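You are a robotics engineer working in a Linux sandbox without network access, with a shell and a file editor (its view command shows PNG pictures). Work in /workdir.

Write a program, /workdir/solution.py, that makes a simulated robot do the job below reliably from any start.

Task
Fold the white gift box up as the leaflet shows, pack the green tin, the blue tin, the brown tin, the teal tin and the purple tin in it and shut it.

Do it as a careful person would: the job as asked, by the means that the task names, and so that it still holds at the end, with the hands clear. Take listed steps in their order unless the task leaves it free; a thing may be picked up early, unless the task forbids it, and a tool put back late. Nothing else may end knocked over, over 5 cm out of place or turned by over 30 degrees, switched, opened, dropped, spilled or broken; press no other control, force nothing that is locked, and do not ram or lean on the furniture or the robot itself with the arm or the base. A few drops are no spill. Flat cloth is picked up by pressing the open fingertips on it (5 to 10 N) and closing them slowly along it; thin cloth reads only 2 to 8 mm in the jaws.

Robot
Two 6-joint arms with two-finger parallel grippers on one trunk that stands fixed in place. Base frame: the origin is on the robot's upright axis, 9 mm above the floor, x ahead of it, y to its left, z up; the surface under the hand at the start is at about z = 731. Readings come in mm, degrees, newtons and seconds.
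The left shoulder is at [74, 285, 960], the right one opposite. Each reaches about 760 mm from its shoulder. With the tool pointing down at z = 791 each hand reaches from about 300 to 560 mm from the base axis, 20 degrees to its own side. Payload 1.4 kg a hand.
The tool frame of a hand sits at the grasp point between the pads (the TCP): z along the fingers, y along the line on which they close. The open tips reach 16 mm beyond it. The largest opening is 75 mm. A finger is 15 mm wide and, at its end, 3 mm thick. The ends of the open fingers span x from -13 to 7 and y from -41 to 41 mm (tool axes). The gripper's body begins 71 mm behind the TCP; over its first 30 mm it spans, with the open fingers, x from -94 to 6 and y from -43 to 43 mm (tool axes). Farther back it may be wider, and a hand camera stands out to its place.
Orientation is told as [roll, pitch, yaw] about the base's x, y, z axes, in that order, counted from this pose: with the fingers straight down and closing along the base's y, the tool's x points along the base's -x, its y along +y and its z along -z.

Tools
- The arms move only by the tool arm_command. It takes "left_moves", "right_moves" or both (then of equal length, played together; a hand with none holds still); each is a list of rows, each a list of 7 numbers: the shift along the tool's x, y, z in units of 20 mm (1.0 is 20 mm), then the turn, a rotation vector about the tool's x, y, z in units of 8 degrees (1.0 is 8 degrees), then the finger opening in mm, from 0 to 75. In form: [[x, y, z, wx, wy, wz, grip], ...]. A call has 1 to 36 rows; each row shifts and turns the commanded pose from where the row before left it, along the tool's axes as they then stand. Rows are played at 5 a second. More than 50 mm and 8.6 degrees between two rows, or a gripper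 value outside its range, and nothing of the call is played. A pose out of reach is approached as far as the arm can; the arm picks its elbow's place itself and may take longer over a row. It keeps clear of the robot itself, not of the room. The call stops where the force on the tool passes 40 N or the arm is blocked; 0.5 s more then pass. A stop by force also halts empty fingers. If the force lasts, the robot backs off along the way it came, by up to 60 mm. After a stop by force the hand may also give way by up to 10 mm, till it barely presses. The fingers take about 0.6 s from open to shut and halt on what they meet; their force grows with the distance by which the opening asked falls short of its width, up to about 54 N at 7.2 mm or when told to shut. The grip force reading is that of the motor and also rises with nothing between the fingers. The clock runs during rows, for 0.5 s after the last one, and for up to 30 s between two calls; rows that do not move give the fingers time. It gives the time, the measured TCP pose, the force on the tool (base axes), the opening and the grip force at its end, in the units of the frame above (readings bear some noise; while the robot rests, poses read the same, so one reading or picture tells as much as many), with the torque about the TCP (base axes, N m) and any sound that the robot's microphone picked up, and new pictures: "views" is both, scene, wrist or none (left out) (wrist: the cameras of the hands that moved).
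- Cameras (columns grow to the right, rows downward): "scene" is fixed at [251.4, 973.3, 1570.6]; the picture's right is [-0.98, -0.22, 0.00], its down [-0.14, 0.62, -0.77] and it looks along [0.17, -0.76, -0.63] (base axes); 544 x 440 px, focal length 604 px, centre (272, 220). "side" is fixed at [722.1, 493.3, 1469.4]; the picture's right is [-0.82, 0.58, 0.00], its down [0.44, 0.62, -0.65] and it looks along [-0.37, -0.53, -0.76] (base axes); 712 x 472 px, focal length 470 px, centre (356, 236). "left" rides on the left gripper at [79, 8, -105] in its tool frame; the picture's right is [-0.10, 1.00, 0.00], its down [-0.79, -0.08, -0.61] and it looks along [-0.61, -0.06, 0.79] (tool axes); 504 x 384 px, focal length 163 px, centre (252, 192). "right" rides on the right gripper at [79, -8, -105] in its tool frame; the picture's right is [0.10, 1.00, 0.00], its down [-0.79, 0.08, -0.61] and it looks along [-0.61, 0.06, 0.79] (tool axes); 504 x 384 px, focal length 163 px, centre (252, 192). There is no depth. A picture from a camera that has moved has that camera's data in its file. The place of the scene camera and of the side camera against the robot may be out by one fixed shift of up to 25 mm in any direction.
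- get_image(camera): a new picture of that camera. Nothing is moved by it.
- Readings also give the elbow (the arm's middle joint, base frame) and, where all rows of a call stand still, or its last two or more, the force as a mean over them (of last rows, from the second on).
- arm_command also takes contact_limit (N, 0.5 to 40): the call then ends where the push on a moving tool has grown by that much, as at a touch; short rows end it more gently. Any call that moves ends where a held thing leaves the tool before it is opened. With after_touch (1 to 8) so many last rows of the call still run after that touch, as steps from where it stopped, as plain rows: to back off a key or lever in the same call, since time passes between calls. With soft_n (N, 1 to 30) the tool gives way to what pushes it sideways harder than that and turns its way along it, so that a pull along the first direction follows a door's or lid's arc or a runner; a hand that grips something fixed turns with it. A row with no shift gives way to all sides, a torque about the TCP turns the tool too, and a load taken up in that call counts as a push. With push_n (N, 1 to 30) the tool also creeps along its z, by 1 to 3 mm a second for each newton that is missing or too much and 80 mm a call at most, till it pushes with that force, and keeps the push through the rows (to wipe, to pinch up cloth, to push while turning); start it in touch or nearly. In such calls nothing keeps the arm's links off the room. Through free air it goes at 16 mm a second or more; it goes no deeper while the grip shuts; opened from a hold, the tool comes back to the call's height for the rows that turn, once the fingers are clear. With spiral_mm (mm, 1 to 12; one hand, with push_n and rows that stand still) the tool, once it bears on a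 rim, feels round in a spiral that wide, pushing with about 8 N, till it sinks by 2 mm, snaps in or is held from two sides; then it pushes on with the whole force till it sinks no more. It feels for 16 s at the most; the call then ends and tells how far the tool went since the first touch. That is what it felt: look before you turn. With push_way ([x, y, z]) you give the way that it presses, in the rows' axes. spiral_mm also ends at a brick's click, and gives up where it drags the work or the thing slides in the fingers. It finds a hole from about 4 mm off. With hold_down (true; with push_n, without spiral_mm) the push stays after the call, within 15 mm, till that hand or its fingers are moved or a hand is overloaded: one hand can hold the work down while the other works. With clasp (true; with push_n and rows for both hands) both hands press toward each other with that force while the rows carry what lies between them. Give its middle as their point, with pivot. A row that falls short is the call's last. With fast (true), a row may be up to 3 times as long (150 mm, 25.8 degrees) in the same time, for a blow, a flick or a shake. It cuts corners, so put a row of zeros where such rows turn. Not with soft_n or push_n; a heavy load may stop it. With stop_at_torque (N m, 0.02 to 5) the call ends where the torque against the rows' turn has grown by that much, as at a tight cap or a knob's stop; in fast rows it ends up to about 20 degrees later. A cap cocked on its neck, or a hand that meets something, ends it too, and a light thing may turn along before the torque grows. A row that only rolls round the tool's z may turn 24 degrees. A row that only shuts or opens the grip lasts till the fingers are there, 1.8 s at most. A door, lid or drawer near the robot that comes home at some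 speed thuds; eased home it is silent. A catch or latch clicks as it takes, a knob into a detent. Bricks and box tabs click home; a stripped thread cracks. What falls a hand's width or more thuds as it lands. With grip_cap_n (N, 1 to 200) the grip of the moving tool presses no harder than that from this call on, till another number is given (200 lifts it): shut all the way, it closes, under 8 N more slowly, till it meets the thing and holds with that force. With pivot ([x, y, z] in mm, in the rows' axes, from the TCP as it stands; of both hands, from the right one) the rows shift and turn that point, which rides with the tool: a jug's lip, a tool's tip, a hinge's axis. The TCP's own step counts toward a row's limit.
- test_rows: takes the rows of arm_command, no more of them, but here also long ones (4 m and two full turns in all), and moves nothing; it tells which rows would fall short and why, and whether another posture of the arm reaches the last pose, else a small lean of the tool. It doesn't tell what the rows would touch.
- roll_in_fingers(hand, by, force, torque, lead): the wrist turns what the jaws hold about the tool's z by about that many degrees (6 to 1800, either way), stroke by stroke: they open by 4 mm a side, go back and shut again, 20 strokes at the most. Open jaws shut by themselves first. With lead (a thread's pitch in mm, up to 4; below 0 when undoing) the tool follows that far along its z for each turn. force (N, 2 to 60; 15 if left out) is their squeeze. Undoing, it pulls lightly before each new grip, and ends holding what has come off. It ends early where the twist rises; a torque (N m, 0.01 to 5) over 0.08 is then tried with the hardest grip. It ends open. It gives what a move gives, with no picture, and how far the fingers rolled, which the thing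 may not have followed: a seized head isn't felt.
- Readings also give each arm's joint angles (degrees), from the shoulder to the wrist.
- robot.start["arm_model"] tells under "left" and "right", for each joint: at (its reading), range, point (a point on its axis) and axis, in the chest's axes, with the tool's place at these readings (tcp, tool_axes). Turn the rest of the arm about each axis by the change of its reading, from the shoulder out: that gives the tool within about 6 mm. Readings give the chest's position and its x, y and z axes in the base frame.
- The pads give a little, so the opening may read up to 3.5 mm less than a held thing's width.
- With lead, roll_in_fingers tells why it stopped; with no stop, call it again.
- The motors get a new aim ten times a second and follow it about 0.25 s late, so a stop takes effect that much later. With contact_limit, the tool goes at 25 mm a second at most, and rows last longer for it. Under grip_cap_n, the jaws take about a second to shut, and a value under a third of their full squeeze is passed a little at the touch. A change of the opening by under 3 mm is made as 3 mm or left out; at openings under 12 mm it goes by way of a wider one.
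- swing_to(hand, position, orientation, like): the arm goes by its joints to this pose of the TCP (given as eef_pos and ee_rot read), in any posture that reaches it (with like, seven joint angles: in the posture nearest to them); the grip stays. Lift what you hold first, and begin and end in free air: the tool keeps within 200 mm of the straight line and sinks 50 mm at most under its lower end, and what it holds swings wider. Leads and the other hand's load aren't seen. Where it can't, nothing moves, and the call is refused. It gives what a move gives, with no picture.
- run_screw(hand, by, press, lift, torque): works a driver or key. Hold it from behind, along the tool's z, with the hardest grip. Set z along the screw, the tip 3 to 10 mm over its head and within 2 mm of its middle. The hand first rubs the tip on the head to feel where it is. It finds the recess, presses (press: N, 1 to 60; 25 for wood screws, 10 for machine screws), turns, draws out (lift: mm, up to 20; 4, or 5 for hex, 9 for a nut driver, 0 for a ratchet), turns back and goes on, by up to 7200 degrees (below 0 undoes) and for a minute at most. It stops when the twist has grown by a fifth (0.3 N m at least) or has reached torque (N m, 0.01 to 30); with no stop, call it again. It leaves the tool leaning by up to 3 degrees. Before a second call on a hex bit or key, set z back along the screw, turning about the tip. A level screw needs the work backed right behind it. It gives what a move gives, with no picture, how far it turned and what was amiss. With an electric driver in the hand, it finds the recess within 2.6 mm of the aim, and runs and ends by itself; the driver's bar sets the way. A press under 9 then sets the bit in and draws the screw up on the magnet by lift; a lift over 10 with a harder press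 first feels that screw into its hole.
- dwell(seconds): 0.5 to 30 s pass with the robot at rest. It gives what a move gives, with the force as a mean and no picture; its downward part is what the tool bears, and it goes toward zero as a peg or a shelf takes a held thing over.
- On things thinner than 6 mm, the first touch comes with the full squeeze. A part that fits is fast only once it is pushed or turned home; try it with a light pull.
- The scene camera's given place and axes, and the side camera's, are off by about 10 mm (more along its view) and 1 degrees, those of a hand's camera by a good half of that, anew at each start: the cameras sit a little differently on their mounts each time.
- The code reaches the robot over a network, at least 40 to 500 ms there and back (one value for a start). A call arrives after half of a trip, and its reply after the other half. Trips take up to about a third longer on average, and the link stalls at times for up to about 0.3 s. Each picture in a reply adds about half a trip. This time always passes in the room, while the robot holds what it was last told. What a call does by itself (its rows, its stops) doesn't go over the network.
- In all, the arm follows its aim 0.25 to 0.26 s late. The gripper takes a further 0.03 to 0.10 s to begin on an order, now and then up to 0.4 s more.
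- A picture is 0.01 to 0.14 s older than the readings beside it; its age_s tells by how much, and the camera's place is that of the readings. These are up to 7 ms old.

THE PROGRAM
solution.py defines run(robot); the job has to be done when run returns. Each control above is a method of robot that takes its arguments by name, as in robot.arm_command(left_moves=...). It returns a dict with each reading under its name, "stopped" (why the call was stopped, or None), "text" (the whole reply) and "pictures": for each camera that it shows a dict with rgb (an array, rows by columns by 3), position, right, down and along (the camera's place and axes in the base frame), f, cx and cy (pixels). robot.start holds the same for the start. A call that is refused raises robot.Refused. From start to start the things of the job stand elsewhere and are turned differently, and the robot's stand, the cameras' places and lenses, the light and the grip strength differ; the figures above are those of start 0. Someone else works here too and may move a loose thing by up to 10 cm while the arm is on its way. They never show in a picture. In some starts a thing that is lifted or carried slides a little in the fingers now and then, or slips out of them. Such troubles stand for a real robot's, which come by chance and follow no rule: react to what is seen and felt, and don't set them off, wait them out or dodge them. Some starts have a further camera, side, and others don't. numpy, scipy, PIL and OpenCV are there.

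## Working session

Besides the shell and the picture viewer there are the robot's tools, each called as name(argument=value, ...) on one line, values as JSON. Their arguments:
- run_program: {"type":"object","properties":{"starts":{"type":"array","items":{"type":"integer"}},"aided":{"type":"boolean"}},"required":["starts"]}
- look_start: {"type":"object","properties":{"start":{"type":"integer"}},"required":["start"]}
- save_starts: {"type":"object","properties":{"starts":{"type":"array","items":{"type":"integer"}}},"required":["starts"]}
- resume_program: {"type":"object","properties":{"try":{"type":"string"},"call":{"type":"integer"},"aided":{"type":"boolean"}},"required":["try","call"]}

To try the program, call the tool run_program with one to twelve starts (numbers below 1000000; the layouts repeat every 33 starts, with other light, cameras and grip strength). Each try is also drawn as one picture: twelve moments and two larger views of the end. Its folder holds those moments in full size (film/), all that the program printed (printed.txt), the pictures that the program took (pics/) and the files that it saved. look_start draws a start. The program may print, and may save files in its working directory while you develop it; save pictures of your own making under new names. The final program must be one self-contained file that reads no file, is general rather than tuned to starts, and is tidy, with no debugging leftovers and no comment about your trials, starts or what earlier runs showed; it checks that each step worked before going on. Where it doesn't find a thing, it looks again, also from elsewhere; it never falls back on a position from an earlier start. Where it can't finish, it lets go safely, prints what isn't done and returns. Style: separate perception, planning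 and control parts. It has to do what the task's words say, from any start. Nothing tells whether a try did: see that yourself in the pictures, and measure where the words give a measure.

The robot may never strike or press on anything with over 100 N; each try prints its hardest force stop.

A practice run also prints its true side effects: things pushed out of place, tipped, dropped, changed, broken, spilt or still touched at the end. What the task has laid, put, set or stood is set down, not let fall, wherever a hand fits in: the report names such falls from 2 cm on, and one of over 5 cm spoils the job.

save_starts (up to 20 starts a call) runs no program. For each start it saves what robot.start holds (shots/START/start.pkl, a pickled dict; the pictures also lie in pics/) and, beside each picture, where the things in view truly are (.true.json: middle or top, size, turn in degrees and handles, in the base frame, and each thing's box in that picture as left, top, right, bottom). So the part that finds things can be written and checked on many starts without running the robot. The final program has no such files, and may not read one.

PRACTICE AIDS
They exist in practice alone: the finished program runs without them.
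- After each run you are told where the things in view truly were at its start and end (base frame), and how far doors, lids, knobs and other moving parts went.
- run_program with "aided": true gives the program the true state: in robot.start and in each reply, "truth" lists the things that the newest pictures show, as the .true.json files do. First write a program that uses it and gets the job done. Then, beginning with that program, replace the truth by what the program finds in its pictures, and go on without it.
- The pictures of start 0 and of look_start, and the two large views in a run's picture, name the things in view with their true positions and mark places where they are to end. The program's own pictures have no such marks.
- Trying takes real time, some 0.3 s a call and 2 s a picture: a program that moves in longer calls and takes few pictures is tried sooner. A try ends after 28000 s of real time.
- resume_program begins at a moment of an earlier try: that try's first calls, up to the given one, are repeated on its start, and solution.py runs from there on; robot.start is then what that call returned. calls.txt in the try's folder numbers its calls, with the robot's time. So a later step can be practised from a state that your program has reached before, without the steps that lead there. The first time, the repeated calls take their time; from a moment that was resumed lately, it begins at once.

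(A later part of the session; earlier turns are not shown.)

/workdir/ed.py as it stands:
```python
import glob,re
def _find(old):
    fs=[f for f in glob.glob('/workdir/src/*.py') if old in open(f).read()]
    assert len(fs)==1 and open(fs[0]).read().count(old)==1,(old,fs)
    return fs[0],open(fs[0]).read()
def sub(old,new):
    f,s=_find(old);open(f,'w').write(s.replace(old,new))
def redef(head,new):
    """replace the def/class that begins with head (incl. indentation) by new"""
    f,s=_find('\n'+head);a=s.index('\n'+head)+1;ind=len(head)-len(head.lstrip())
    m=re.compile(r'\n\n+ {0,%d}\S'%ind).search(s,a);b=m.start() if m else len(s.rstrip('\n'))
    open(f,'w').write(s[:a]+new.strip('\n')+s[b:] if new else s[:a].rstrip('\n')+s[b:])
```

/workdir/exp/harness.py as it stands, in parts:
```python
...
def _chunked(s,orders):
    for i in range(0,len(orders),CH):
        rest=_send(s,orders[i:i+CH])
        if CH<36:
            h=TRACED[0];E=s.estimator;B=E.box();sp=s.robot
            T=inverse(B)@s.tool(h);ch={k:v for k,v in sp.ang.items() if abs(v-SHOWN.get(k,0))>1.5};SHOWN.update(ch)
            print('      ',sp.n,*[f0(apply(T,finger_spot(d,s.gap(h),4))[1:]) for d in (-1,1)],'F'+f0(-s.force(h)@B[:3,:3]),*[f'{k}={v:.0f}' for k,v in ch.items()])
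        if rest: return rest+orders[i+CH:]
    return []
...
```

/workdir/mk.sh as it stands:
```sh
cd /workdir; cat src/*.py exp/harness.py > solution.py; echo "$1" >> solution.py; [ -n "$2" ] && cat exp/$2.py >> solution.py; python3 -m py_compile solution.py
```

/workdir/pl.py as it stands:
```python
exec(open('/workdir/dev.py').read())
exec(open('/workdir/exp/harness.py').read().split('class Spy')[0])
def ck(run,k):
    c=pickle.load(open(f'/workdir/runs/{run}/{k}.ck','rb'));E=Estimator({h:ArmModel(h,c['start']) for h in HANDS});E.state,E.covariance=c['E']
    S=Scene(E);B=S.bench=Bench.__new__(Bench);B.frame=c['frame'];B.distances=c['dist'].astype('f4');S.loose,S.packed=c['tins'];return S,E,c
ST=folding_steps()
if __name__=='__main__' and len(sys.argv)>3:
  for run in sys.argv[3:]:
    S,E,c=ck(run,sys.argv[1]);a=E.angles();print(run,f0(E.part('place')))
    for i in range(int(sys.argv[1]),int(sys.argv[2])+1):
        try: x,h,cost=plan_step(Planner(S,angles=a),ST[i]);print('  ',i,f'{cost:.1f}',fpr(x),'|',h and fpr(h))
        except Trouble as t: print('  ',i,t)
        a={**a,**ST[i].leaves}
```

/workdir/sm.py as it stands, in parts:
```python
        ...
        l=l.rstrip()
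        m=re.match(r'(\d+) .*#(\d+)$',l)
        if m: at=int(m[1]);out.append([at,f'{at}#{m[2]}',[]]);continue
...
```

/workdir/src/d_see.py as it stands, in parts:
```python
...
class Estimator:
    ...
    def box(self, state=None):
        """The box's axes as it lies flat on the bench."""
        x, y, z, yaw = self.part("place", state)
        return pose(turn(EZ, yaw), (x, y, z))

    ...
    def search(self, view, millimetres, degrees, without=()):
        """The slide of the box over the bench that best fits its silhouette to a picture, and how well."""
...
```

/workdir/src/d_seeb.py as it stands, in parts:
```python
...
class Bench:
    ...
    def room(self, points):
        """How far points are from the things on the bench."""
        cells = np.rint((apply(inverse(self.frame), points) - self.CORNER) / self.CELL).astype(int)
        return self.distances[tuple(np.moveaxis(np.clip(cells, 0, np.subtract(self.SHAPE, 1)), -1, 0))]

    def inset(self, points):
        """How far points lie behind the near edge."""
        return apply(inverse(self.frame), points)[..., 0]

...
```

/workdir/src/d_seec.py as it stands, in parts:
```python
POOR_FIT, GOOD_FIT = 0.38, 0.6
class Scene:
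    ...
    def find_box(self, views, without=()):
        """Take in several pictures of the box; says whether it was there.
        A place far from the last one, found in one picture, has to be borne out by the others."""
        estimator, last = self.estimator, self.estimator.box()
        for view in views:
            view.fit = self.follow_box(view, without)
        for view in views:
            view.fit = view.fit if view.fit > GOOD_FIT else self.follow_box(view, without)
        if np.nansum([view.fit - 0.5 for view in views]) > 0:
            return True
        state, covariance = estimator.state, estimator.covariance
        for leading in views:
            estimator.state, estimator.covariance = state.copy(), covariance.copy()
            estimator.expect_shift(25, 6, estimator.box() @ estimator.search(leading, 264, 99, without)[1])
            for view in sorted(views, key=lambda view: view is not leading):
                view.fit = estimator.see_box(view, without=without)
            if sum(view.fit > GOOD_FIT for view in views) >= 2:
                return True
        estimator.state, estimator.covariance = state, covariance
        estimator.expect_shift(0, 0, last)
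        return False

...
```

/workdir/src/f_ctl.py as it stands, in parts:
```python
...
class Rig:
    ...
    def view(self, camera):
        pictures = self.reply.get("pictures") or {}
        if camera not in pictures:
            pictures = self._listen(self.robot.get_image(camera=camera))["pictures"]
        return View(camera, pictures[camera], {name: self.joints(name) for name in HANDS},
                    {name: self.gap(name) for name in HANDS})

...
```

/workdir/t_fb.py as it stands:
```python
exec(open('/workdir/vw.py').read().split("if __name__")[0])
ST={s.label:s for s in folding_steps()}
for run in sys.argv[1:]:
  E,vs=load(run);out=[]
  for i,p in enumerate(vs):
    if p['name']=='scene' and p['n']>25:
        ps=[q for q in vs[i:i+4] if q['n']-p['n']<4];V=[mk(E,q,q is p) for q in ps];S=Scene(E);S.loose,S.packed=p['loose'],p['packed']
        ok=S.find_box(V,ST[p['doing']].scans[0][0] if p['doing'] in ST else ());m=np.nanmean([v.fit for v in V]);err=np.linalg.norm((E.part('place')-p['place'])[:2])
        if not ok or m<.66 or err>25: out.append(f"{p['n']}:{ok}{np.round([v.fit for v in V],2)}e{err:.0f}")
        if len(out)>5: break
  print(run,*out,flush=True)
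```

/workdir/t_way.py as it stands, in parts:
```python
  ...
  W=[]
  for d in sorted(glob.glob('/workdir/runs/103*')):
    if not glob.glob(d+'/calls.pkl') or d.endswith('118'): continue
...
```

```bash
cd /workdir && cat > /tmp/e1.py <<'EOF'
exec(open('/workdir/ed.py').read())
sub('''            if sum(view.fit > GOOD_FIT for view in views) >= 2:
''','''            middle = estimator.box()[:3, 3]
            if sum(view.fit > GOOD_FIT for view in views) >= 2 and self.bench.room(middle) > 60 and self.bench.inset(middle) > 0:
''')
EOF
python3 /tmp/e1.py; sed -i "s/^  E,vs=load(run);out=\[\]/  E,vs=load(run);out=[];BB=ck(run,0)[0].bench/; s/S=Scene(E);S.loose/S=Scene(E);S.bench=BB;S.loose/; 1s/\$/;exec(open('\/workdir\/pl.py').read().split(\"if __name__\")[0])/" t_fb.py; python3 t_fb.py 103_start118
for r in 102 115 124 127 130; do sed -n '/^0 loos/,/^1 /p' runs/103_start$r/printed.txt | cut -c1-130; done
```

```text
103_start118 939:True[0.7 0.2 0.7 0.6]e13 958:True[0.6 0.2 0.6 0.6]e35 1000:False[0.5 0.4 0.4 0.6]e268 1009:False[nan 0.1 nan 0.7]e268 1016:False[nan 0.1 nan 0.7]e268 1023:False[nan 0.1 nan 0.7]e268
0 loosening side+ #20
  goal [397 75 6] ['blue', 'teal']
    l[94 -248](-30,42,0) #23 [204 -251 0]
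     blue  [199 -251 -0] e4
    r[-67 -340](60,-0,0) #45 [-112 -527 -1]
     teal  [-114 -527 -1] e5
    r[0 -165](60,20,0) #68  0.8 1.3
    r[0 -165](-60,-0,0) #88  0.8 1.3
  moved #100 box[398 89 744 5] err[3 1 -5 1]
    l[110 0](-120,20,0) #105  -0.4
    r[-149 -60](90,30,-6) #112  2.6
  check #135 box[397 89 745 5] err[2 2 -4 1] side+=2/0 side-=1/-0
    r[110 -60](60,42,0) #138  -1.2
   !! 157 ['stopped in row 32 (right hand): the force on the tool passed its limit at 40 N (the readings are from after th']
    l[-149 -60](-90,42,6) #145  3.5
loosening side+: stopped in row 32 (right hand): the force on the tool passed its limit at 40 N (the readings are from after the s
  check #169 box[397 90 746 5] err[1 2 -3 0] side+=10/8 side-=1/0
1 raising side+ #169
0 loosening side+ #22
    l[110 30](-60,34,0) #25  -1.1
    r[-149 0](90,30,-6) #32  2.1
  check #53 box[504 -6 738 19] err[1 8 -3 0] side+=2/-0 side-=1/-0
    l[110 0](-60,34,0) #56  0.7
    r[-149 -30](-90,-0,6) #63  2.9
  check #84 box[506 -4 738 20] err[2 10 -3 1] side+=4/3 side-=2/1
    l[110 60](-60,34,0) #87  0.3
    r[-149 60](90,42,-6) #94  -0.1
  check #121 box[506 -3 738 19] err[0 11 -3 1] side+=10/11 side-=0/1
1 raising side+ #121
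0 loosening side+ #20
    r[110 -30](60,42,0) #23  0.9
    l[-149 0](-90,30,6) #30  0.1
  check #55 box[501 19 726 -2] err[13 -3 -6 0] side+=1/-0 side-=-0/0
    l[110 30](-60,42,0) #60  0.9
    r[-149 0](90,30,-6) #67  1.6
  check #96 box[501 18 726 -2] err[13 -3 -6 -1] side+=5/5 side-=-1/-0
    r[110 30](30,42,0) #99  -0.2
    l[-149 60](-90,42,6) #106  -1.8
  check #133 box[503 19 725 -1] err[12 -2 -7 -0] side+=6/5 side-=16/17
    r[110 -60](60,42,0) #136  -0.6
    l[-149 -60](-90,42,6) #145  -0.3
  check #174 box[508 17 725 0] err[12 -4 -7 -1] side+=13/12 side-=17/19
1 raising side+ #174
0 loosening side+ #20
    l[110 30](-60,34,0) #23  1.3
    r[-149 -30](90,42,-6) #30  1.7
  check #51 box[492 118 733 -6] err[5 2 -4 0] side+=2/-0 side-=0/-0
    r[110 -60](60,42,0) #56  1.1
    l[-149 -30](-90,30,6) #63  0.7
  check #84 box[491 118 734 -6] err[3 1 -3 0] side+=9/9 side-=-1/0
1 raising side+ #84
0 loosening side+ #20
  goal [376 90 7] ['green', 'teal', 'blue']
    r[-176 -243](-90,-0,0) #23 [-322 -295 0]
     green  [-325 -297 -0] e6
    l[-200 -123](-90,42,0) #45 [-27 -324 0]
     teal  [-27 -328 0] e10
    r[-262 -186](45,-0,0) #67 [-356 -367 -0]
     blue  [-357 -367 -0] e8
    r[0 -118](15,35,0) #90  0.1 2.3
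    r[0 -165](90,-0,0) #112  1.0 0.3
  moved #124 box[381 98 737 10] err[-7 7 -2 1]
    l[110 0](-120,34,0) #127  -2.7
    r[-149 -30](90,30,-6) #134  0.8
  check #157 box[380 98 738 10] err[-8 7 -1 1] side+=1/0 side-=4/-0
    l[110 60](90,-0,0) #162  0.0
    r[-149 60](90,42,-6) #169  1.4
  check #192 box[381 97 738 11] err[-8 6 -1 1] side+=13/12 side-=5/1
1 raising side+ #192
```

```bash
cd /workdir && cat > tab.py <<'EOF'
"""tab.py STEP KEY RUNPREFIX... : one line per attempt"""
import sys,glob,re
for pre in sys.argv[3:]:
  for d in sorted(glob.glob('/workdir/runs/'+pre+'*')):
    at=None;st=[]
    for l in open(d+'/printed.txt'):
        m=re.match(r'(\d+) .*#(\d+)$',l.rstrip())
        if m: at=m[1];st=[]
        elif at in sys.argv[1].split(','):
            if re.match(r'    [lr]\[',l): st.append(re.sub(r'\s+',' ',l.strip()))
            elif l.startswith('  moved'): st=[]
            elif l.startswith('  check'): print(d.split('start')[-1],at,' | '.join(st),re.search(r'box\[.*?\]',l)[0],*re.findall(r'(?:%s)=\S+'%sys.argv[2],l));st=[]
EOF
python3 tab.py 0 'side\+' 099 103 | grep "\[-149"
```

```text
67 0 r[110 0](60,20,0) #23 0.4 | l[-149 30](90,-0,-6) #30 -0.9 box[354 102 733 -25] side+=12/13
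68 0 r[110 0](-60,-0,0) #85 0.5 | l[-149 30](-90,30,6) #92 1.8 box[373 -38 740 -1] side+=1/0
68 0 l[110 30](-90,34,0) #118 -1.8 | r[-149 -30](90,15,-6) #125 1.3 box[371 -36 741 -1] side+=11/12
69 0 l[110 0](-60,34,0) #25 2.6 | r[-149 -60](90,42,-6) #32 -3.7 -1.0 box[475 218 731 -7] side+=1/-0
69 0 l[110 0](-60,34,0) #64 2.2 | r[-149 -60](90,42,-6) #71 -3.4 -0.6 box[473 218 730 -7] side+=2/-0
69 0 l[110 0](-90,34,0) #185 1.3 | r[-149 -30](90,30,-6) #192 1.9 box[435 9 732 8] side+=12/12
72 0 l[110 30](60,-0,0) #130 0.3 | r[-149 0](90,30,-6) #137 -2.6 box[413 56 727 7] side+=2/-0
72 0 r[110 0](60,34,0) #163 0.8 | l[-149 30](-90,42,6) #170 -3.6 -1.3 box[412 56 726 7] side+=2/-0
72 0 l[110 0](-90,34,0) #202 0.3 | r[-149 -60](90,15,-6) #209 2.7 box[413 57 727 7] side+=2/0
72 0 l[110 60](60,-0,0) #239 -0.3 | r[-149 60](90,42,-6) #246 -2.0 box[412 56 726 7] side+=2/0
72 0 l[110 0](-60,20,0) #276 0.4 | r[-149 -60](90,42,-6) #283 1.6 box[413 56 726 7] side+=2/0
72 0 r[110 -30](60,42,0) #315 0.0 | l[-149 30](-90,15,6) #322 -1.3 box[412 56 726 7] side+=2/0
72 0 r[110 -60](60,34,0) #350 -0.1 | l[-149 -30](-90,42,6) #357 -1.6 box[412 56 726 7] side+=2/-0
73 0 l[110 30](90,-0,0) #175 1.0 | r[-149 0](90,42,-6) #182 -2.7 box[373 174 745 15] side+=11/12
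74 0 r[110 0](60,34,0) #23 1.1 | l[-149 30](-90,42,6) #30 -1.1 box[526 -69 739 -18] side+=12/12
75 0 r[110 -60](60,34,0) #23 -0.1 | l[-149 -30](-90,30,6) #30 0.2 box[444 172 736 -11] side+=9/9
80 0 l[110 0](-60,20,0) #41 -0.5 | r[-149 -60](90,42,-6) #48 1.1 box[367 60 741 8] side+=11/13
81 0 l[110 0](-30,34,0) #23 -0.3 | r[-149 -60](90,42,-6) #30 1.5 box[457 191 737 3] side+=6/6
81 0 l[110 60](-30,34,0) #60 0.3 | r[-149 0](90,42,-6) #67 -0.5 box[459 189 736 5] side+=31/10
83 0 l[110 30](-60,20,0) #23 0.6 | r[-149 0](90,42,-6) #30 2.3 box[406 10 741 2] side+=13/12
86 0 l[110 0](-60,20,0) #43 -1.1 | r[-149 -60](-81,0,6) #50 2.7 box[366 20 742 11] side+=12/13
102 0 l[110 0](-120,20,0) #105 -0.4 | r[-149 -60](90,30,-6) #112 2.6 box[397 89 745 5] side+=2/0
102 0 r[110 -60](60,42,0) #138 -1.2 | l[-149 -60](-90,42,6) #145 3.5 box[397 90 746 5] side+=10/8
105 0 l[110 60](90,-0,0) #131 1.5 | r[-149 30](90,42,-6) #138 1.8 box[434 73 740 -0] side+=13/12
108 0 r[110 -30](60,42,0) #23 -0.1 | l[-149 0](90,-0,-6) #30 1.7 box[446 174 742 -11] side+=7/7
110 0 l[110 -30](-90,20,0) #278 -0.5 | r[-149 -60](90,42,-6) #285 0.4 box[364 23 744 15] side+=11/13
115 0 l[110 30](-60,34,0) #25 -1.1 | r[-149 0](90,30,-6) #32 2.1 box[504 -6 738 19] side+=2/-0
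115 0 l[110 0](-60,34,0) #56 0.7 | r[-149 -30](-90,-0,6) #63 2.9 box[506 -4 738 20] side+=4/3
115 0 l[110 60](-60,34,0) #87 0.3 | r[-149 60](90,42,-6) #94 -0.1 box[506 -3 738 19] side+=10/11
117 0 l[110 30](90,-0,0) #23 1.7 | r[-149 0](90,42,-6) #32 1.4 box[396 255 736 5] side+=11/12
118 0 l[110 30](-60,34,0) #27 0.7 | r[-149 0](-90,-0,6) #34 0.1 box[513 -50 738 21] side+=11/12
120 0 r[110 -30](60,34,0) #23 1.1 | l[-149 0](-90,42,6) #30 0.2 box[490 -21 738 -10] side+=10/12
124 0 r[110 -30](60,42,0) #23 0.9 | l[-149 0](-90,30,6) #30 0.1 box[501 19 726 -2] side+=1/-0
124 0 l[110 30](-60,42,0) #60 0.9 | r[-149 0](90,30,-6) #67 1.6 box[501 18 726 -2] side+=5/5
124 0 r[110 30](30,42,0) #99 -0.2 | l[-149 60](-90,42,6) #106 -1.8 box[503 19 725 -1] side+=6/5
124 0 r[110 -60](60,42,0) #136 -0.6 | l[-149 -60](-90,42,6) #145 -0.3 box[508 17 725 0] side+=13/12
126 0 l[110 30](90,-0,0) #23 3.0 | r[-149 0](90,42,-6) #30 2.9 box[391 184 733 9] side+=10/12
127 0 l[110 30](-60,34,0) #23 1.3 | r[-149 -30](90,42,-6) #30 1.7 box[492 118 733 -6] side+=2/-0
127 0 r[110 -60](60,42,0) #56 1.1 | l[-149 -30](-90,30,6) #63 0.7 box[491 118 734 -6] side+=9/9
130 0 l[110 0](-120,34,0) #127 -2.7 | r[-149 -30](90,30,-6) #134 0.8 box[380 98 738 10] side+=1/0
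130 0 l[110 60](90,-0,0) #162 0.0 | r[-149 60](90,42,-6) #169 1.4 box[381 97 738 11] side+=13/12
```

```bash
cd /workdir && python3 tr2.py 103_start115 33 46 64 77 95 110 | cut -c1-170; python3 tr2.py 103_start124 31 46 68 82 107 122| cut -c1-170;  python3 tr2.py 103_start127 31 44 | cut -c1-170
```

```text
34 arm 6 l[95 28 -7][112 38 -7]F[-1 1 20] r[-82 3 19][-151 3 12]F[1 -0 1] [502 -14 743 19 0]
36 arm 4 l[95 28 -7][112 38 -7]F[0 -0 20] r[-82 2 9][-152 3 2]F[-3 -1 10] 
38 arm 33 l[91 24 -7][108 34 -7]F[2 0 20] r[38 0 166][-29 -1 147]F[-5 0 -1] [503 -14 743 19 0]
39 dwe 0 
41 arm 13 l[95 28 -7][113 38 -7]F[-1 -0 20] r[-78 3 82][-147 3 74]F[3 0 -1] 
43 arm 5 l[104 17 11][122 27 11]F[-6 5 0] 
45 arm 22 r[-266 -316 234][-312 -258 235]F[0 1 -1] 
65 arm 6 l[93 -4 -7][111 6 -7]F[0 -1 19] r[-149 -32 11][-79 -33 18]F[-3 -0 2] 
67 arm 4 l[93 -4 -7][111 6 -7]F[1 -1 19] r[-151 -33 1][-81 -33 8]F[-0 -1 9] 
69 arm 33 l[89 -7 -7][107 3 -7]F[5 -1 20] r[-20 -29 150][47 -32 170]F[-8 -1 -2] [504 -14 743 19 0]
70 dwe 0 [503 -14 743 19 0]
72 arm 13 l[93 -4 -7][110 6 -7]F[-1 1 20] r[-148 -31 73][-79 -32 80]F[1 1 -1] 
74 arm 5 l[98 -9 5][116 1 5]F[-8 7 0] [504 -14 743 19 0]
76 arm 25 r[-270 -316 236][-316 -256 237]F[1 -1 0] 
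96 arm 6 l[92 57 -6][109 67 -6]F[0 -1 21] r[-83 64 19][-152 64 13]F[1 -0 1] [504 -14 745 19 1]
98 arm 1 r[-82 62 19][-151 62 13]F[2 1 -1] 
100 arm 1 r[-82 63 19][-152 63 13]F[1 -0 -0] 
102 arm 1 r[-82 62 19][-152 62 13]F[4 1 -2] 
104 arm 4 l[92 57 -6][110 67 -6]F[-1 0 20] r[-83 60 8][-153 61 2]F[-3 -1 7] 
106 arm 33 l[90 55 -6][107 65 -7]F[3 0 20] r[-18 56 136][-89 56 135]F[-15 1 -1] [521 -9 795 19 35] back=8 wing+=10 side-=9 side+=34
107 dwe 0 
109 arm 13 l[92 57 -6][109 67 -6]F[-0 1 20] r[-80 60 80][-149 60 72]F[3 1 -2] [505 -14 751 19 5] back=1 wing+=2 side-=1 side+=5
32 arm 6 l[-152 -2 11][-82 -3 18]F[-1 1 1] r[110 -38 -5][93 -28 -4]F[-2 -2 23] [487 22 733 -2 0]
34 arm 1 l[-152 -1 11][-82 -1 18]F[-1 0 -0] 
36 arm 1 l[-151 -2 12][-81 -2 19]F[-0 -0 -0] 
38 arm 4 l[-153 -1 1][-83 -1 7]F[2 0 8] r[111 -38 -5][94 -28 -4]F[-2 -2 22] 
40 arm 33 l[-31 3 149][37 5 167]F[-3 0 -1] r[108 -37 -5][91 -27 -5]F[1 -2 23] [488 22 733 -2 0]
41 dwe 0 
43 arm 13 l[-149 -1 73][-79 -0 81]F[-1 1 -2] r[111 -39 -5][94 -29 -4]F[-3 -2 23] 
45 arm 5 r[117 -33 3][100 -23 4]F[-6 -2 2] 
69 arm 6 l[93 27 -4][110 37 -4]F[-3 1 22] r[-83 4 18][-152 4 12]F[0 0 1] 
71 arm 1 r[-81 3 17][-151 2 10]F[0 -0 0] 
73 arm 1 r[-82 1 17][-151 1 10]F[-1 0 1] 
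75 arm 1 r[-82 1 17][-151 1 10]F[-1 -0 -2] 
77 arm 4 l[93 27 -4][110 37 -4]F[-3 1 21] r[-81 1 9][-150 1 2]F[1 1 6] 
79 arm 33 l[90 25 -4][108 35 -5]F[2 1 22] r[46 -8 168][-21 -4 149]F[-3 -2 -1] [488 22 736 -1 2] side+=2
80 dwe 0 
82 arm 13 l[92 26 -4][110 36 -4]F[-2 2 23] r[-78 2 80][-147 2 72]F[0 -1 -1] 
108 arm 6 l[-156 56 13][-86 56 19]F[0 1 1] r[108 17 -6][98 34 -6]F[-3 -2 22] [488 21 737 -1 2]
110 arm 1 l[-154 57 13][-84 57 19]F[-3 0 1] 
112 arm 1 l[-153 57 13][-83 57 19]F[1 0 1] 
114 arm 1 l[-151 59 13][-82 59 20]F[1 -1 -0] 
116 arm 4 l[-151 61 1][-82 62 7]F[-0 1 6] r[107 17 -6][97 34 -6]F[-1 -1 22] [488 21 736 -1 1]
118 arm 33 l[-34 67 147][33 68 165]F[-5 1 -1] r[106 19 -6][96 36 -6]F[1 -5 23] [489 21 736 -1 2] side-=17
119 dwe 0 
121 arm 13 l[-150 61 73][-81 61 81]F[1 1 -2] r[108 18 -6][98 35 -6]F[-3 -2 22] [488 21 735 -1 1]
32 arm 6 l[97 25 -2][115 35 -2]F[-2 0 20] r[-81 -28 20][-150 -28 13]F[-0 0 2] [487 117 738 -6 0]
34 arm 4 l[97 25 -2][115 35 -2]F[-2 0 22] r[-83 -30 8][-153 -29 2]F[1 -1 8] 
36 arm 32 l[94 21 -3][111 32 -4]F[1 0 22] r[36 -45 157][-32 -39 142]F[-2 -0 -0] 
37 dwe 0 [487 116 738 -6 0]
39 arm 13 l[97 24 -3][114 34 -3]F[-2 -0 23] r[-76 -28 82][-145 -27 74]F[2 3 -2] 
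41 arm 5 l[102 21 5][119 31 5]F[-9 1 3] 
43 arm 29 r[-76 -528 237][-138 -486 237]F[3 -0 1] 
```

```bash
cd /workdir && python3 tab.py 13 'lid' 099 103 | grep "372\]"
```

```text
67 13 r[0 35](-30,-0,12) #437 -0.5 | l[0 372](-0,15,-6) #444 -0.8 box[374 89 732 3] lid=10/8
68 13 r[0 10](-60,-0,12) #564 0.1 | l[0 372](-0,15,-6) #571 -5.1 -2.1 box[425 117 741 12] lid=-0/-0
68 13 r[0 10](-60,-0,12) #601 0.3 | l[0 372](-0,-0,-6) #608 1.0 box[425 117 741 12] lid=5/5
73 13 r[-45 35](-60,-0,12) #873 2.3 | l[0 372](-0,15,-6) #880 -0.1 box[411 142 745 13] lid=5/2
74 13 r[0 35](-60,-0,12) #460 0.1 | l[0 372](-0,15,-6) #467 -1.1 box[437 50 739 6] lid=5/-2
75 13 r[0 10](-30,-0,12) #605 -0.5 | l[0 372](-0,15,-6) #612 0.3 box[396 98 736 7] lid=4/4
80 13 r[0 35](-30,-0,12) #552 -1.8 | l[0 372](-0,15,-6) #561 -0.9 box[424 64 743 1] lid=10/-2
81 13 r[0 35](-30,-0,12) #512 -0.1 | l[0 372](-0,15,-6) #519 0.7 box[396 76 739 3] lid=5/5
83 13 r[0 35](-30,-0,12) #434 -1.0 | l[0 372](-0,15,-6) #441 0.1 box[406 13 742 3] lid=10/7
86 13 r[0 35](-30,-0,12) #434 0.3 | l[0 372](-0,15,-6) #441 -0.7 box[397 92 743 2] lid=4/-0
102 13 r[-45 10](90,20,-12) #745 0.3 | l[0 372](-0,15,-6) #752 -0.0 box[409 168 746 8] lid=10/10
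105 13 r[0 10](-30,-0,12) #614 -0.6 | l[0 372](-0,15,-6) #621 -1.0 box[442 76 742 -1] lid=10/8
108 13 r[0 35](90,20,-12) #555 -0.2 | l[0 372](-0,-0,-6) #562 0.9 box[369 150 745 7] lid=10/7
110 13 r[0 35](-60,-0,0) #865 0.4 | l[0 372](-0,15,-6) #872 -0.5 box[373 -26 744 6] lid=9/9
115 13 r[0 35](-30,-0,12) #639 0.4 | l[0 372](-0,15,-6) #646 -1.5 box[413 62 740 9] lid=-0/-2
115 13 r[0 35](-30,-0,12) #676 0.0 | l[0 372](-0,-0,-6) #683 -0.2 box[413 62 740 9] lid=0/-1
115 13 r[0 35](-30,-0,12) #713 1.1 | l[0 372](-0,42,-6) #720 -5.3 -1.6 box[413 62 739 9] lid=-0/-1
115 13 r[0 35](-30,-0,12) #752 0.5 | l[0 372](-0,30,-6) #759 -4.2 -1.1 box[414 63 738 9] lid=-0/-0
115 13 r[0 35](-30,-0,12) #791 0.3 | l[0 372](-0,-0,-6) #798 0.2 box[414 63 738 9] lid=-0/-0
115 13 r[0 10](-30,-0,12) #849 1.0 | l[0 372](-0,42,-6) #856 1.2 box[404 102 738 5] lid=11/7
117 13 r[0 35](-60,-0,12) #571 0.2 | l[0 372](-0,-0,-6) #578 0.6 box[395 122 738 13] lid=3/3
117 13 r[0 35](-60,-0,12) #608 0.3 | l[0 372](-0,15,-6) #615 -0.3 box[394 122 738 13] lid=11/10
118 13 r[0 10](-30,-0,12) #520 0.2 | l[0 372](-0,15,-6) #527 -0.7 box[421 81 738 -1] lid=11/9
120 13 r[0 35](-30,-0,25) #533 0.7 | l[0 372](-0,15,-6) #540 0.1 box[424 143 739 2] lid=10/10
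124 13 r[0 10](-30,-0,12) #617 0.8 | l[0 372](-0,15,-6) #624 0.5 box[402 101 727 7] lid=4/-0
124 13 r[0 10](-30,-0,12) #654 0.7 | l[0 372](-0,-0,-6) #661 1.4 box[402 101 727 7] lid=11/2
126 13 r[0 35](-30,-0,12) #625 -0.3 | l[0 372](-0,-0,-6) #632 0.8 box[374 110 734 7] lid=10/7
127 13 r[0 35](-60,-0,12) #662 0.6 | l[0 372](-0,15,-6) #669 -0.2 box[424 68 735 6] lid=9/7
130 13 r[0 10](-60,-0,12) #555 -0.7 | l[0 372](-0,15,-6) #562 0.4 box[432 116 737 9] lid=10/7
```

```bash
cd /workdir && python3 tab.py 14 'back|lid' 099 103 | cut -c1-150; sed -i "s/print('      ',sp.n,\*\[f0(apply(T,finger_spot(d,s.gap(h),4))\[1:\]) for d in (-1,1)\]/print('      ',sp.n,*[apply(T,finger_spot(d,s.gap(h),6)).round(1) for d in (-1,1)]/; s/if abs(v-SHOWN.get(k,0))>1.5}/if abs(v-SHOWN.get(k,0))>.6}/" exp/harness.py; ./mk.sh "RESUME=[('103_start115',0),('103_start124',0),('103_start127',0)];CHECKS=1;FINE=2;FS='loos'"
```

```text
67 14 r[-45 -20](90,42,0) #474 0.2 | l[35 355](0,32,-24) #481 box[374 91 732 3] back=42/42 lid=13/13
68 14 r[-45 -20](-60,-0,25) #636 1.2 | l[35 357](0,32,-24) #643 box[424 117 741 12] back=42/42 lid=12/13
73 14 r[-45 -20](-60,-0,25) #908 2.8 | l[0 357](-0,40,-24) #915 box[411 142 746 13] back=43/43 lid=17/16
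74 14 r[-45 -20](-60,-0,25) #497 2.3 | l[0 357](-0,40,-24) #504 box[436 51 739 6] back=41/42 lid=14/13
75 14 r[-45 -20](90,42,0) #638 -0.5 | l[35 358](0,32,-24) #645 box[396 98 736 7] back=43/42 lid=13/14
80 14 r[-45 -20](-30,-0,25) #589 -0.5 | l[35 355](0,32,-24) #596 box[423 65 743 1] back=42/42 lid=12/13
81 14 r[-45 -20](90,42,0) #549 -0.5 | l[35 357](0,32,-24) #556 box[396 79 739 3] back=46/42 lid=9/13
83 14 r[-45 -20](90,42,0) #465 -0.8 | l[35 355](-0,40,-24) #472 box[405 17 742 4] back=47/42 lid=4/12
86 14 r[45 -20](90,42,12) #469 -1.6 | l[0 357](0,32,-24) #476 box[397 92 742 2] back=42/42 lid=11/12
102 14 r[-45 -20](-30,-0,25) #784 0.2 | l[35 355](0,32,-24) #791 box[409 167 746 8] back=42/43 lid=16/16
105 14 r[45 -20](30,20,25) #651 -0.4 | l[-35 355](-0,40,-24) #658 box[443 78 742 -1] back=41/42 lid=13/13
108 14 r[-45 -20](90,42,0) #594 -1.6 | l[35 355](0,25,-24) #601 box[368 154 745 7] back=46/42 lid=9/13
110 14 r[-45 -45](90,34,0) #921 0.2 | l[35 356](-0,40,-24) #930 box[354 -12 745 3] back=43/43 lid=15/15
115 14 r[-45 -20](-60,-0,25) #886 2.4 | l[0 354](0,25,-24) #893 box[402 102 738 5] back=42/42 lid=13/13
117 14 r[-45 -20](-30,-0,25) #645 0.8 | l[35 355](0,32,-24) #652 box[393 122 738 13] back=43/43 lid=16/16
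118 14 r[45 -20](30,20,25) #557 0.1 | l[-35 355](0,32,-24) #564 box[420 81 738 -1] back=41/41 lid=14/14
120 14 r[-45 -20](-30,-0,25) #570 0.3 | l[35 355](0,32,-24) #577 box[423 143 739 2] back=43/42 lid=14/15
124 14 r[-45 -20](-60,-0,25) #691 2.1 | l[35 354](0,32,-24) #698 box[401 102 727 8] back=42/43 lid=17/16
126 14 r[-45 -20](90,42,0) #662 0.2 | l[35 355](0,32,-24) #669 box[375 111 734 7] back=45/42 lid=11/13
127 14 r[-45 -20](-60,-0,25) #699 1.1 | l[35 355](0,32,-24) #706 box[424 70 735 7] back=42/42 lid=12/12
130 14 r[-45 -20](-30,-0,25) #592 -1.0 | l[35 355](0,32,-24) #599 box[432 116 737 9] back=40/42 lid=15/13
```

resume_program(try="103_start115", call=22, aided=true)

```text
start 115: the program ran to its end; ended at 174 s after 77 calls; force stops 0; side effects: none; picture: runs/104_start115/film.png
truly, at the start (base frame, mm): white gift box middle [502.0, -14.0, 743.0], turned 19.0 degrees; tin middle [344.0, -284.0, 754.0], turned 140.0 degrees; white gift box inside top [502.0, -13.0, 744.0], turned 19.0 degrees; tin middle [357.0, -185.0, 754.0], turned 140.0 degrees; tin middle [595.0, -255.0, 754.0], turned -98.0 degrees; tin middle [758.0, -302.0, 754.0], turned -60.0 degrees; tin middle [759.0, -172.0, 754.0], turned -73.0 degrees; white gift box left back ear middle [358.0, 61.0, 743.0], turned to 0.0 degrees (shut 90.0, open 0.0); white gift box left side middle [395.0, -50.0, 743.0], turned to 0.0 degrees (shut 90.0, open 0.0); white gift box left front ear middle [433.0, -164.0, 743.0], turned to -0.0 degrees (shut 90.0, open 0.0); white gift box left lid wing middle [330.0, 175.0, 743.0], turned to 0.0 degrees (shut 90.0, open 0.0); white gift box back wall middle [465.0, 98.0, 743.0], turned to -0.0 degrees (shut 90.0, open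 0.0); driftwood stick middle [367.0, -452.0, 750.0], turned -99.0 degrees; white gift box lid middle [429.0, 205.0, 743.0], turned to 0.0 degrees (shut 90.0, open 0.0); white gift box wall top middle [548.0, -150.0, 743.0], turned to 0.0 degrees (shut 90.0, open 0.0); white gift box inner wall middle [556.0, -173.0, 743.0], turned to 0.0 degrees (shut 90.0, open 0.0)
truly, at the end (base frame, mm): white gift box middle [504.0, -15.0, 743.0], turned 18.0 degrees; tin middle [344.0, -284.0, 754.0], turned 140.0 degrees; white gift box inside top [503.0, -13.0, 744.0], turned 18.0 degrees; tin middle [357.0, -185.0, 754.0], turned 140.0 degrees; tin middle [595.0, -255.0, 754.0], turned -98.0 degrees; tin middle [758.0, -302.0, 754.0], turned -60.0 degrees; tin middle [759.0, -172.0, 754.0], turned -73.0 degrees; driftwood stick middle [367.0, -452.0, 750.0], turned -99.0 degrees; driftwood stick middle [424.0, -473.0, 750.0], turned -98.0 degrees; driftwood stick middle [487.0, -455.0, 750.0], turned -94.0 degrees; drag knob middle [449.0, 540.0, 751.0], turned -96.0 degrees; white gift box lid flap middle [396.0, 307.0, 743.0], turned to -0.0 degrees (shut 90.0, open 0.0); driftwood stick middle [543.0, -496.0, 750.0], turned -102.0 degrees; white gift box left front ear middle [435.0, -165.0, 743.0], turned to 0.0 degrees (shut 90.0, open 0.0); new spool middle [549.0, 530.0, 761.0], turned 174.0 degrees; driftwood stick middle [605.0, -482.0, 750.0], turned -95.0 degrees
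truly, parts that move: white gift box left back ear turns from 90 (shut) to 0 (open) degrees: 0 at the start, 0 to 0 on the way, -0 at the end; white gift box left side turns from 90 (shut) to 0 (open) degrees: 0 at the start, 0 to 7.5 on the way, 0.4 at the end; white gift box left front ear turns from 90 (shut) to 0 (open) degrees: -0 at the start, -0 to -0 on the way, 0 at the end; white gift box left lid wing turns from 90 (shut) to 0 (open) degrees: 0 at the start, 0 to 0 on the way, 0 at the end; white gift box back wall turns from 90 (shut) to 0 (open) degrees: -0 at the start, -0 to 10.2 on the way, 0 at the end; white gift box lid turns from 90 (shut) to 0 (open) degrees: 0 at the start, 0 to 0 on the way, 0 at the end; white gift box wall top turns from 90 (shut) to 0 (open) degrees: 0 at the start, 0 to 0 on the way, -0 at the end; white gift box inner wall turns from 90 (shut) to 0 (open) degrees: 0 at the start, 0 to 0 on the way, 0 at the end
                                                                                                                                                                                                                                                                                                                                                                                                                                                                                                                                                                                                                                                                                                                                                                                                                                                                                                                                                                                                                                                                                                                                                                                                                                                                                                                                                                                                                                                                                    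                                                                                                                                                                                                                                                                                                                                                                                                                                                                                                                                                                                                                                                                                                                                                                                                                                                                                                                                                                                                                                                                                                              .
```

```bash
cd /workdir && cut -c1-200 runs/104*/printed.txt | grep -v "^ *$"
```

```text
0 loosening side+ #22
    l[110 30](-60,34,0) #25  -1.0
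       34 [-78.    0.4  70.9] [-147.4    0.7   63.6] F[0 1 -2]
       36 [-79.2   1.1  44.3] [-148.6    1.3   37.2] F[0 1 -2]
       38 [-80.8   0.6  19. ] [-150.3    0.8   12.2] F[0 1 -1]
       40 [-80.    0.5   9.5] [-149.4    0.7    2.8] F[1 1 -3]
       42 [-79.2   0.1  10.3] [-148.6    0.5    3.4] F[1 1 -9]
       44 [-81.2  -0.4   5.1] [-151.3    0.1    0.9] F[2 1 -5]
       46 [-64.8   1.3   8.7] [-135.     1.3    0.8] F[6 0 -2]
       48 [-65.2   1.7   8.4] [-135.4    1.8    0.7] F[8 1 -2]
       50 [-64.7   1.9   8.1] [-135.2    1.9    0.9] F[9 1 -3]
       52 [-65.    2.2   7.7] [-135.2    2.2    0.8] F[9 1 -2]
       54 [-65.1   2.    7.9] [-135.3    1.9    1. ] F[9 1 -1]
       56 [-65.   2.   8.] [-135.2    2.     1.1] F[9 1 -1]
       58 [-65.    2.3  15.7] [-135.2    2.3    8.5] F[8 -0 2] back=1 side+=2
       60 [-63.4   2.   34.9] [-133.6    1.9   27.7] F[8 0 2] side-=1 back=2 front=1 side+=7
       62 [-60.4   1.8  54. ] [-130.7    1.7   47.3] F[8 0 0] side-=2 back=3 side+=11
       64 [-56.4   1.3  70. ] [-126.6    1.4   62.9] F[8 -0 1] side-=3 back=4 side+=15
       66 [-51.3   1.   85.6] [-121.5    1.1   78.7] F[7 -0 2] back=6 side+=19
       68 [-43.6   0.9 104.2] [-113.8    1.    97.3] F[7 0 -0] back=7 front=2 side+=24
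       70 [-36.7   0.6 115.6] [-107.1    0.9  110. ] F[7 0 -1] back=8 side+=28
       72 [-27.4   0.8 131. ] [-97.8   0.9 125.8] F[7 0 -2] side-=4 back=10 side+=32
       74 [-18.9  -0.1 141.5] [-89.4   0.2 137.3] F[7 0 -2] side-=6 back=10 side+=35
       76 [-16.8  -0.  143.2] [-87.4   0.3 140.4] F[7 0 -2] side-=8
       79 [ 11.9   2.4 149.2] [-56.4   1.9 134.9] F[1 -0 -1] side-=0 back=0 wing+=1 front=0 side+=2
       81 [ -0.1   0.1 127.7] [-67.8  -0.4 110.6] F[0 0 -1]
       83 [ -8.5   1.6 102.2] [-75.6   1.   83. ] F[0 0 -0]
       85 [-11.7   3.1  74.8] [-78.3   2.6  54. ] F[1 1 -2]
       87 [-42.4   1.   40.5] [-110.5    1.1   25.3] F[-0 0 -0]
       89 [-77.7  -2.6  52.4] [-147.    -2.7   44.4] F[-0 0 1]
       91 [-79.2  -2.5  81.4] [-148.5   -2.5   73.5] F[-0 -0 1]
    r[-149 0](90,30,-6) #32  2.4
 2596, in run
    try: _run(robot)
         ~~~~^^^^^^^
  File "solution.py", line 2483, in run
    job.run()
    ~~~~~~~^^
  File "solution.py", line 2178, in run
    self.fold(step)
    ~~~~~~~~~^^^^^^
  File "solution.py", line 2561, in fold
    if at>=s.at: s.save(at);print(f'{at} {step.label} #{s.spy.n}');s.deep=1;super().fold(step);s.deep=0
                                                                            ~~~~~~~~~~~~^^^^^^
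  File "solution.py", line 2383, in fold
    self.check(step)
    ~~~~~~~~~~^^^^^^
  File "solution.py", line 2567, in check
    r=super().check(step,*a);s.report('check',step.leaves)
  File "solution.py", line 2243, in check
    self.scene.read_angles(self.look(step.scans[0][0]), step.scans)
                           ~~~~~~~~~^^^^^^^^^^^^^^^^^^
  File "solution.py", line 2207, in look
    views = self.views()
TypeError: 'list' object is not callable
END 84s cpu 3s calls 99 views 2 every row is in reach
```

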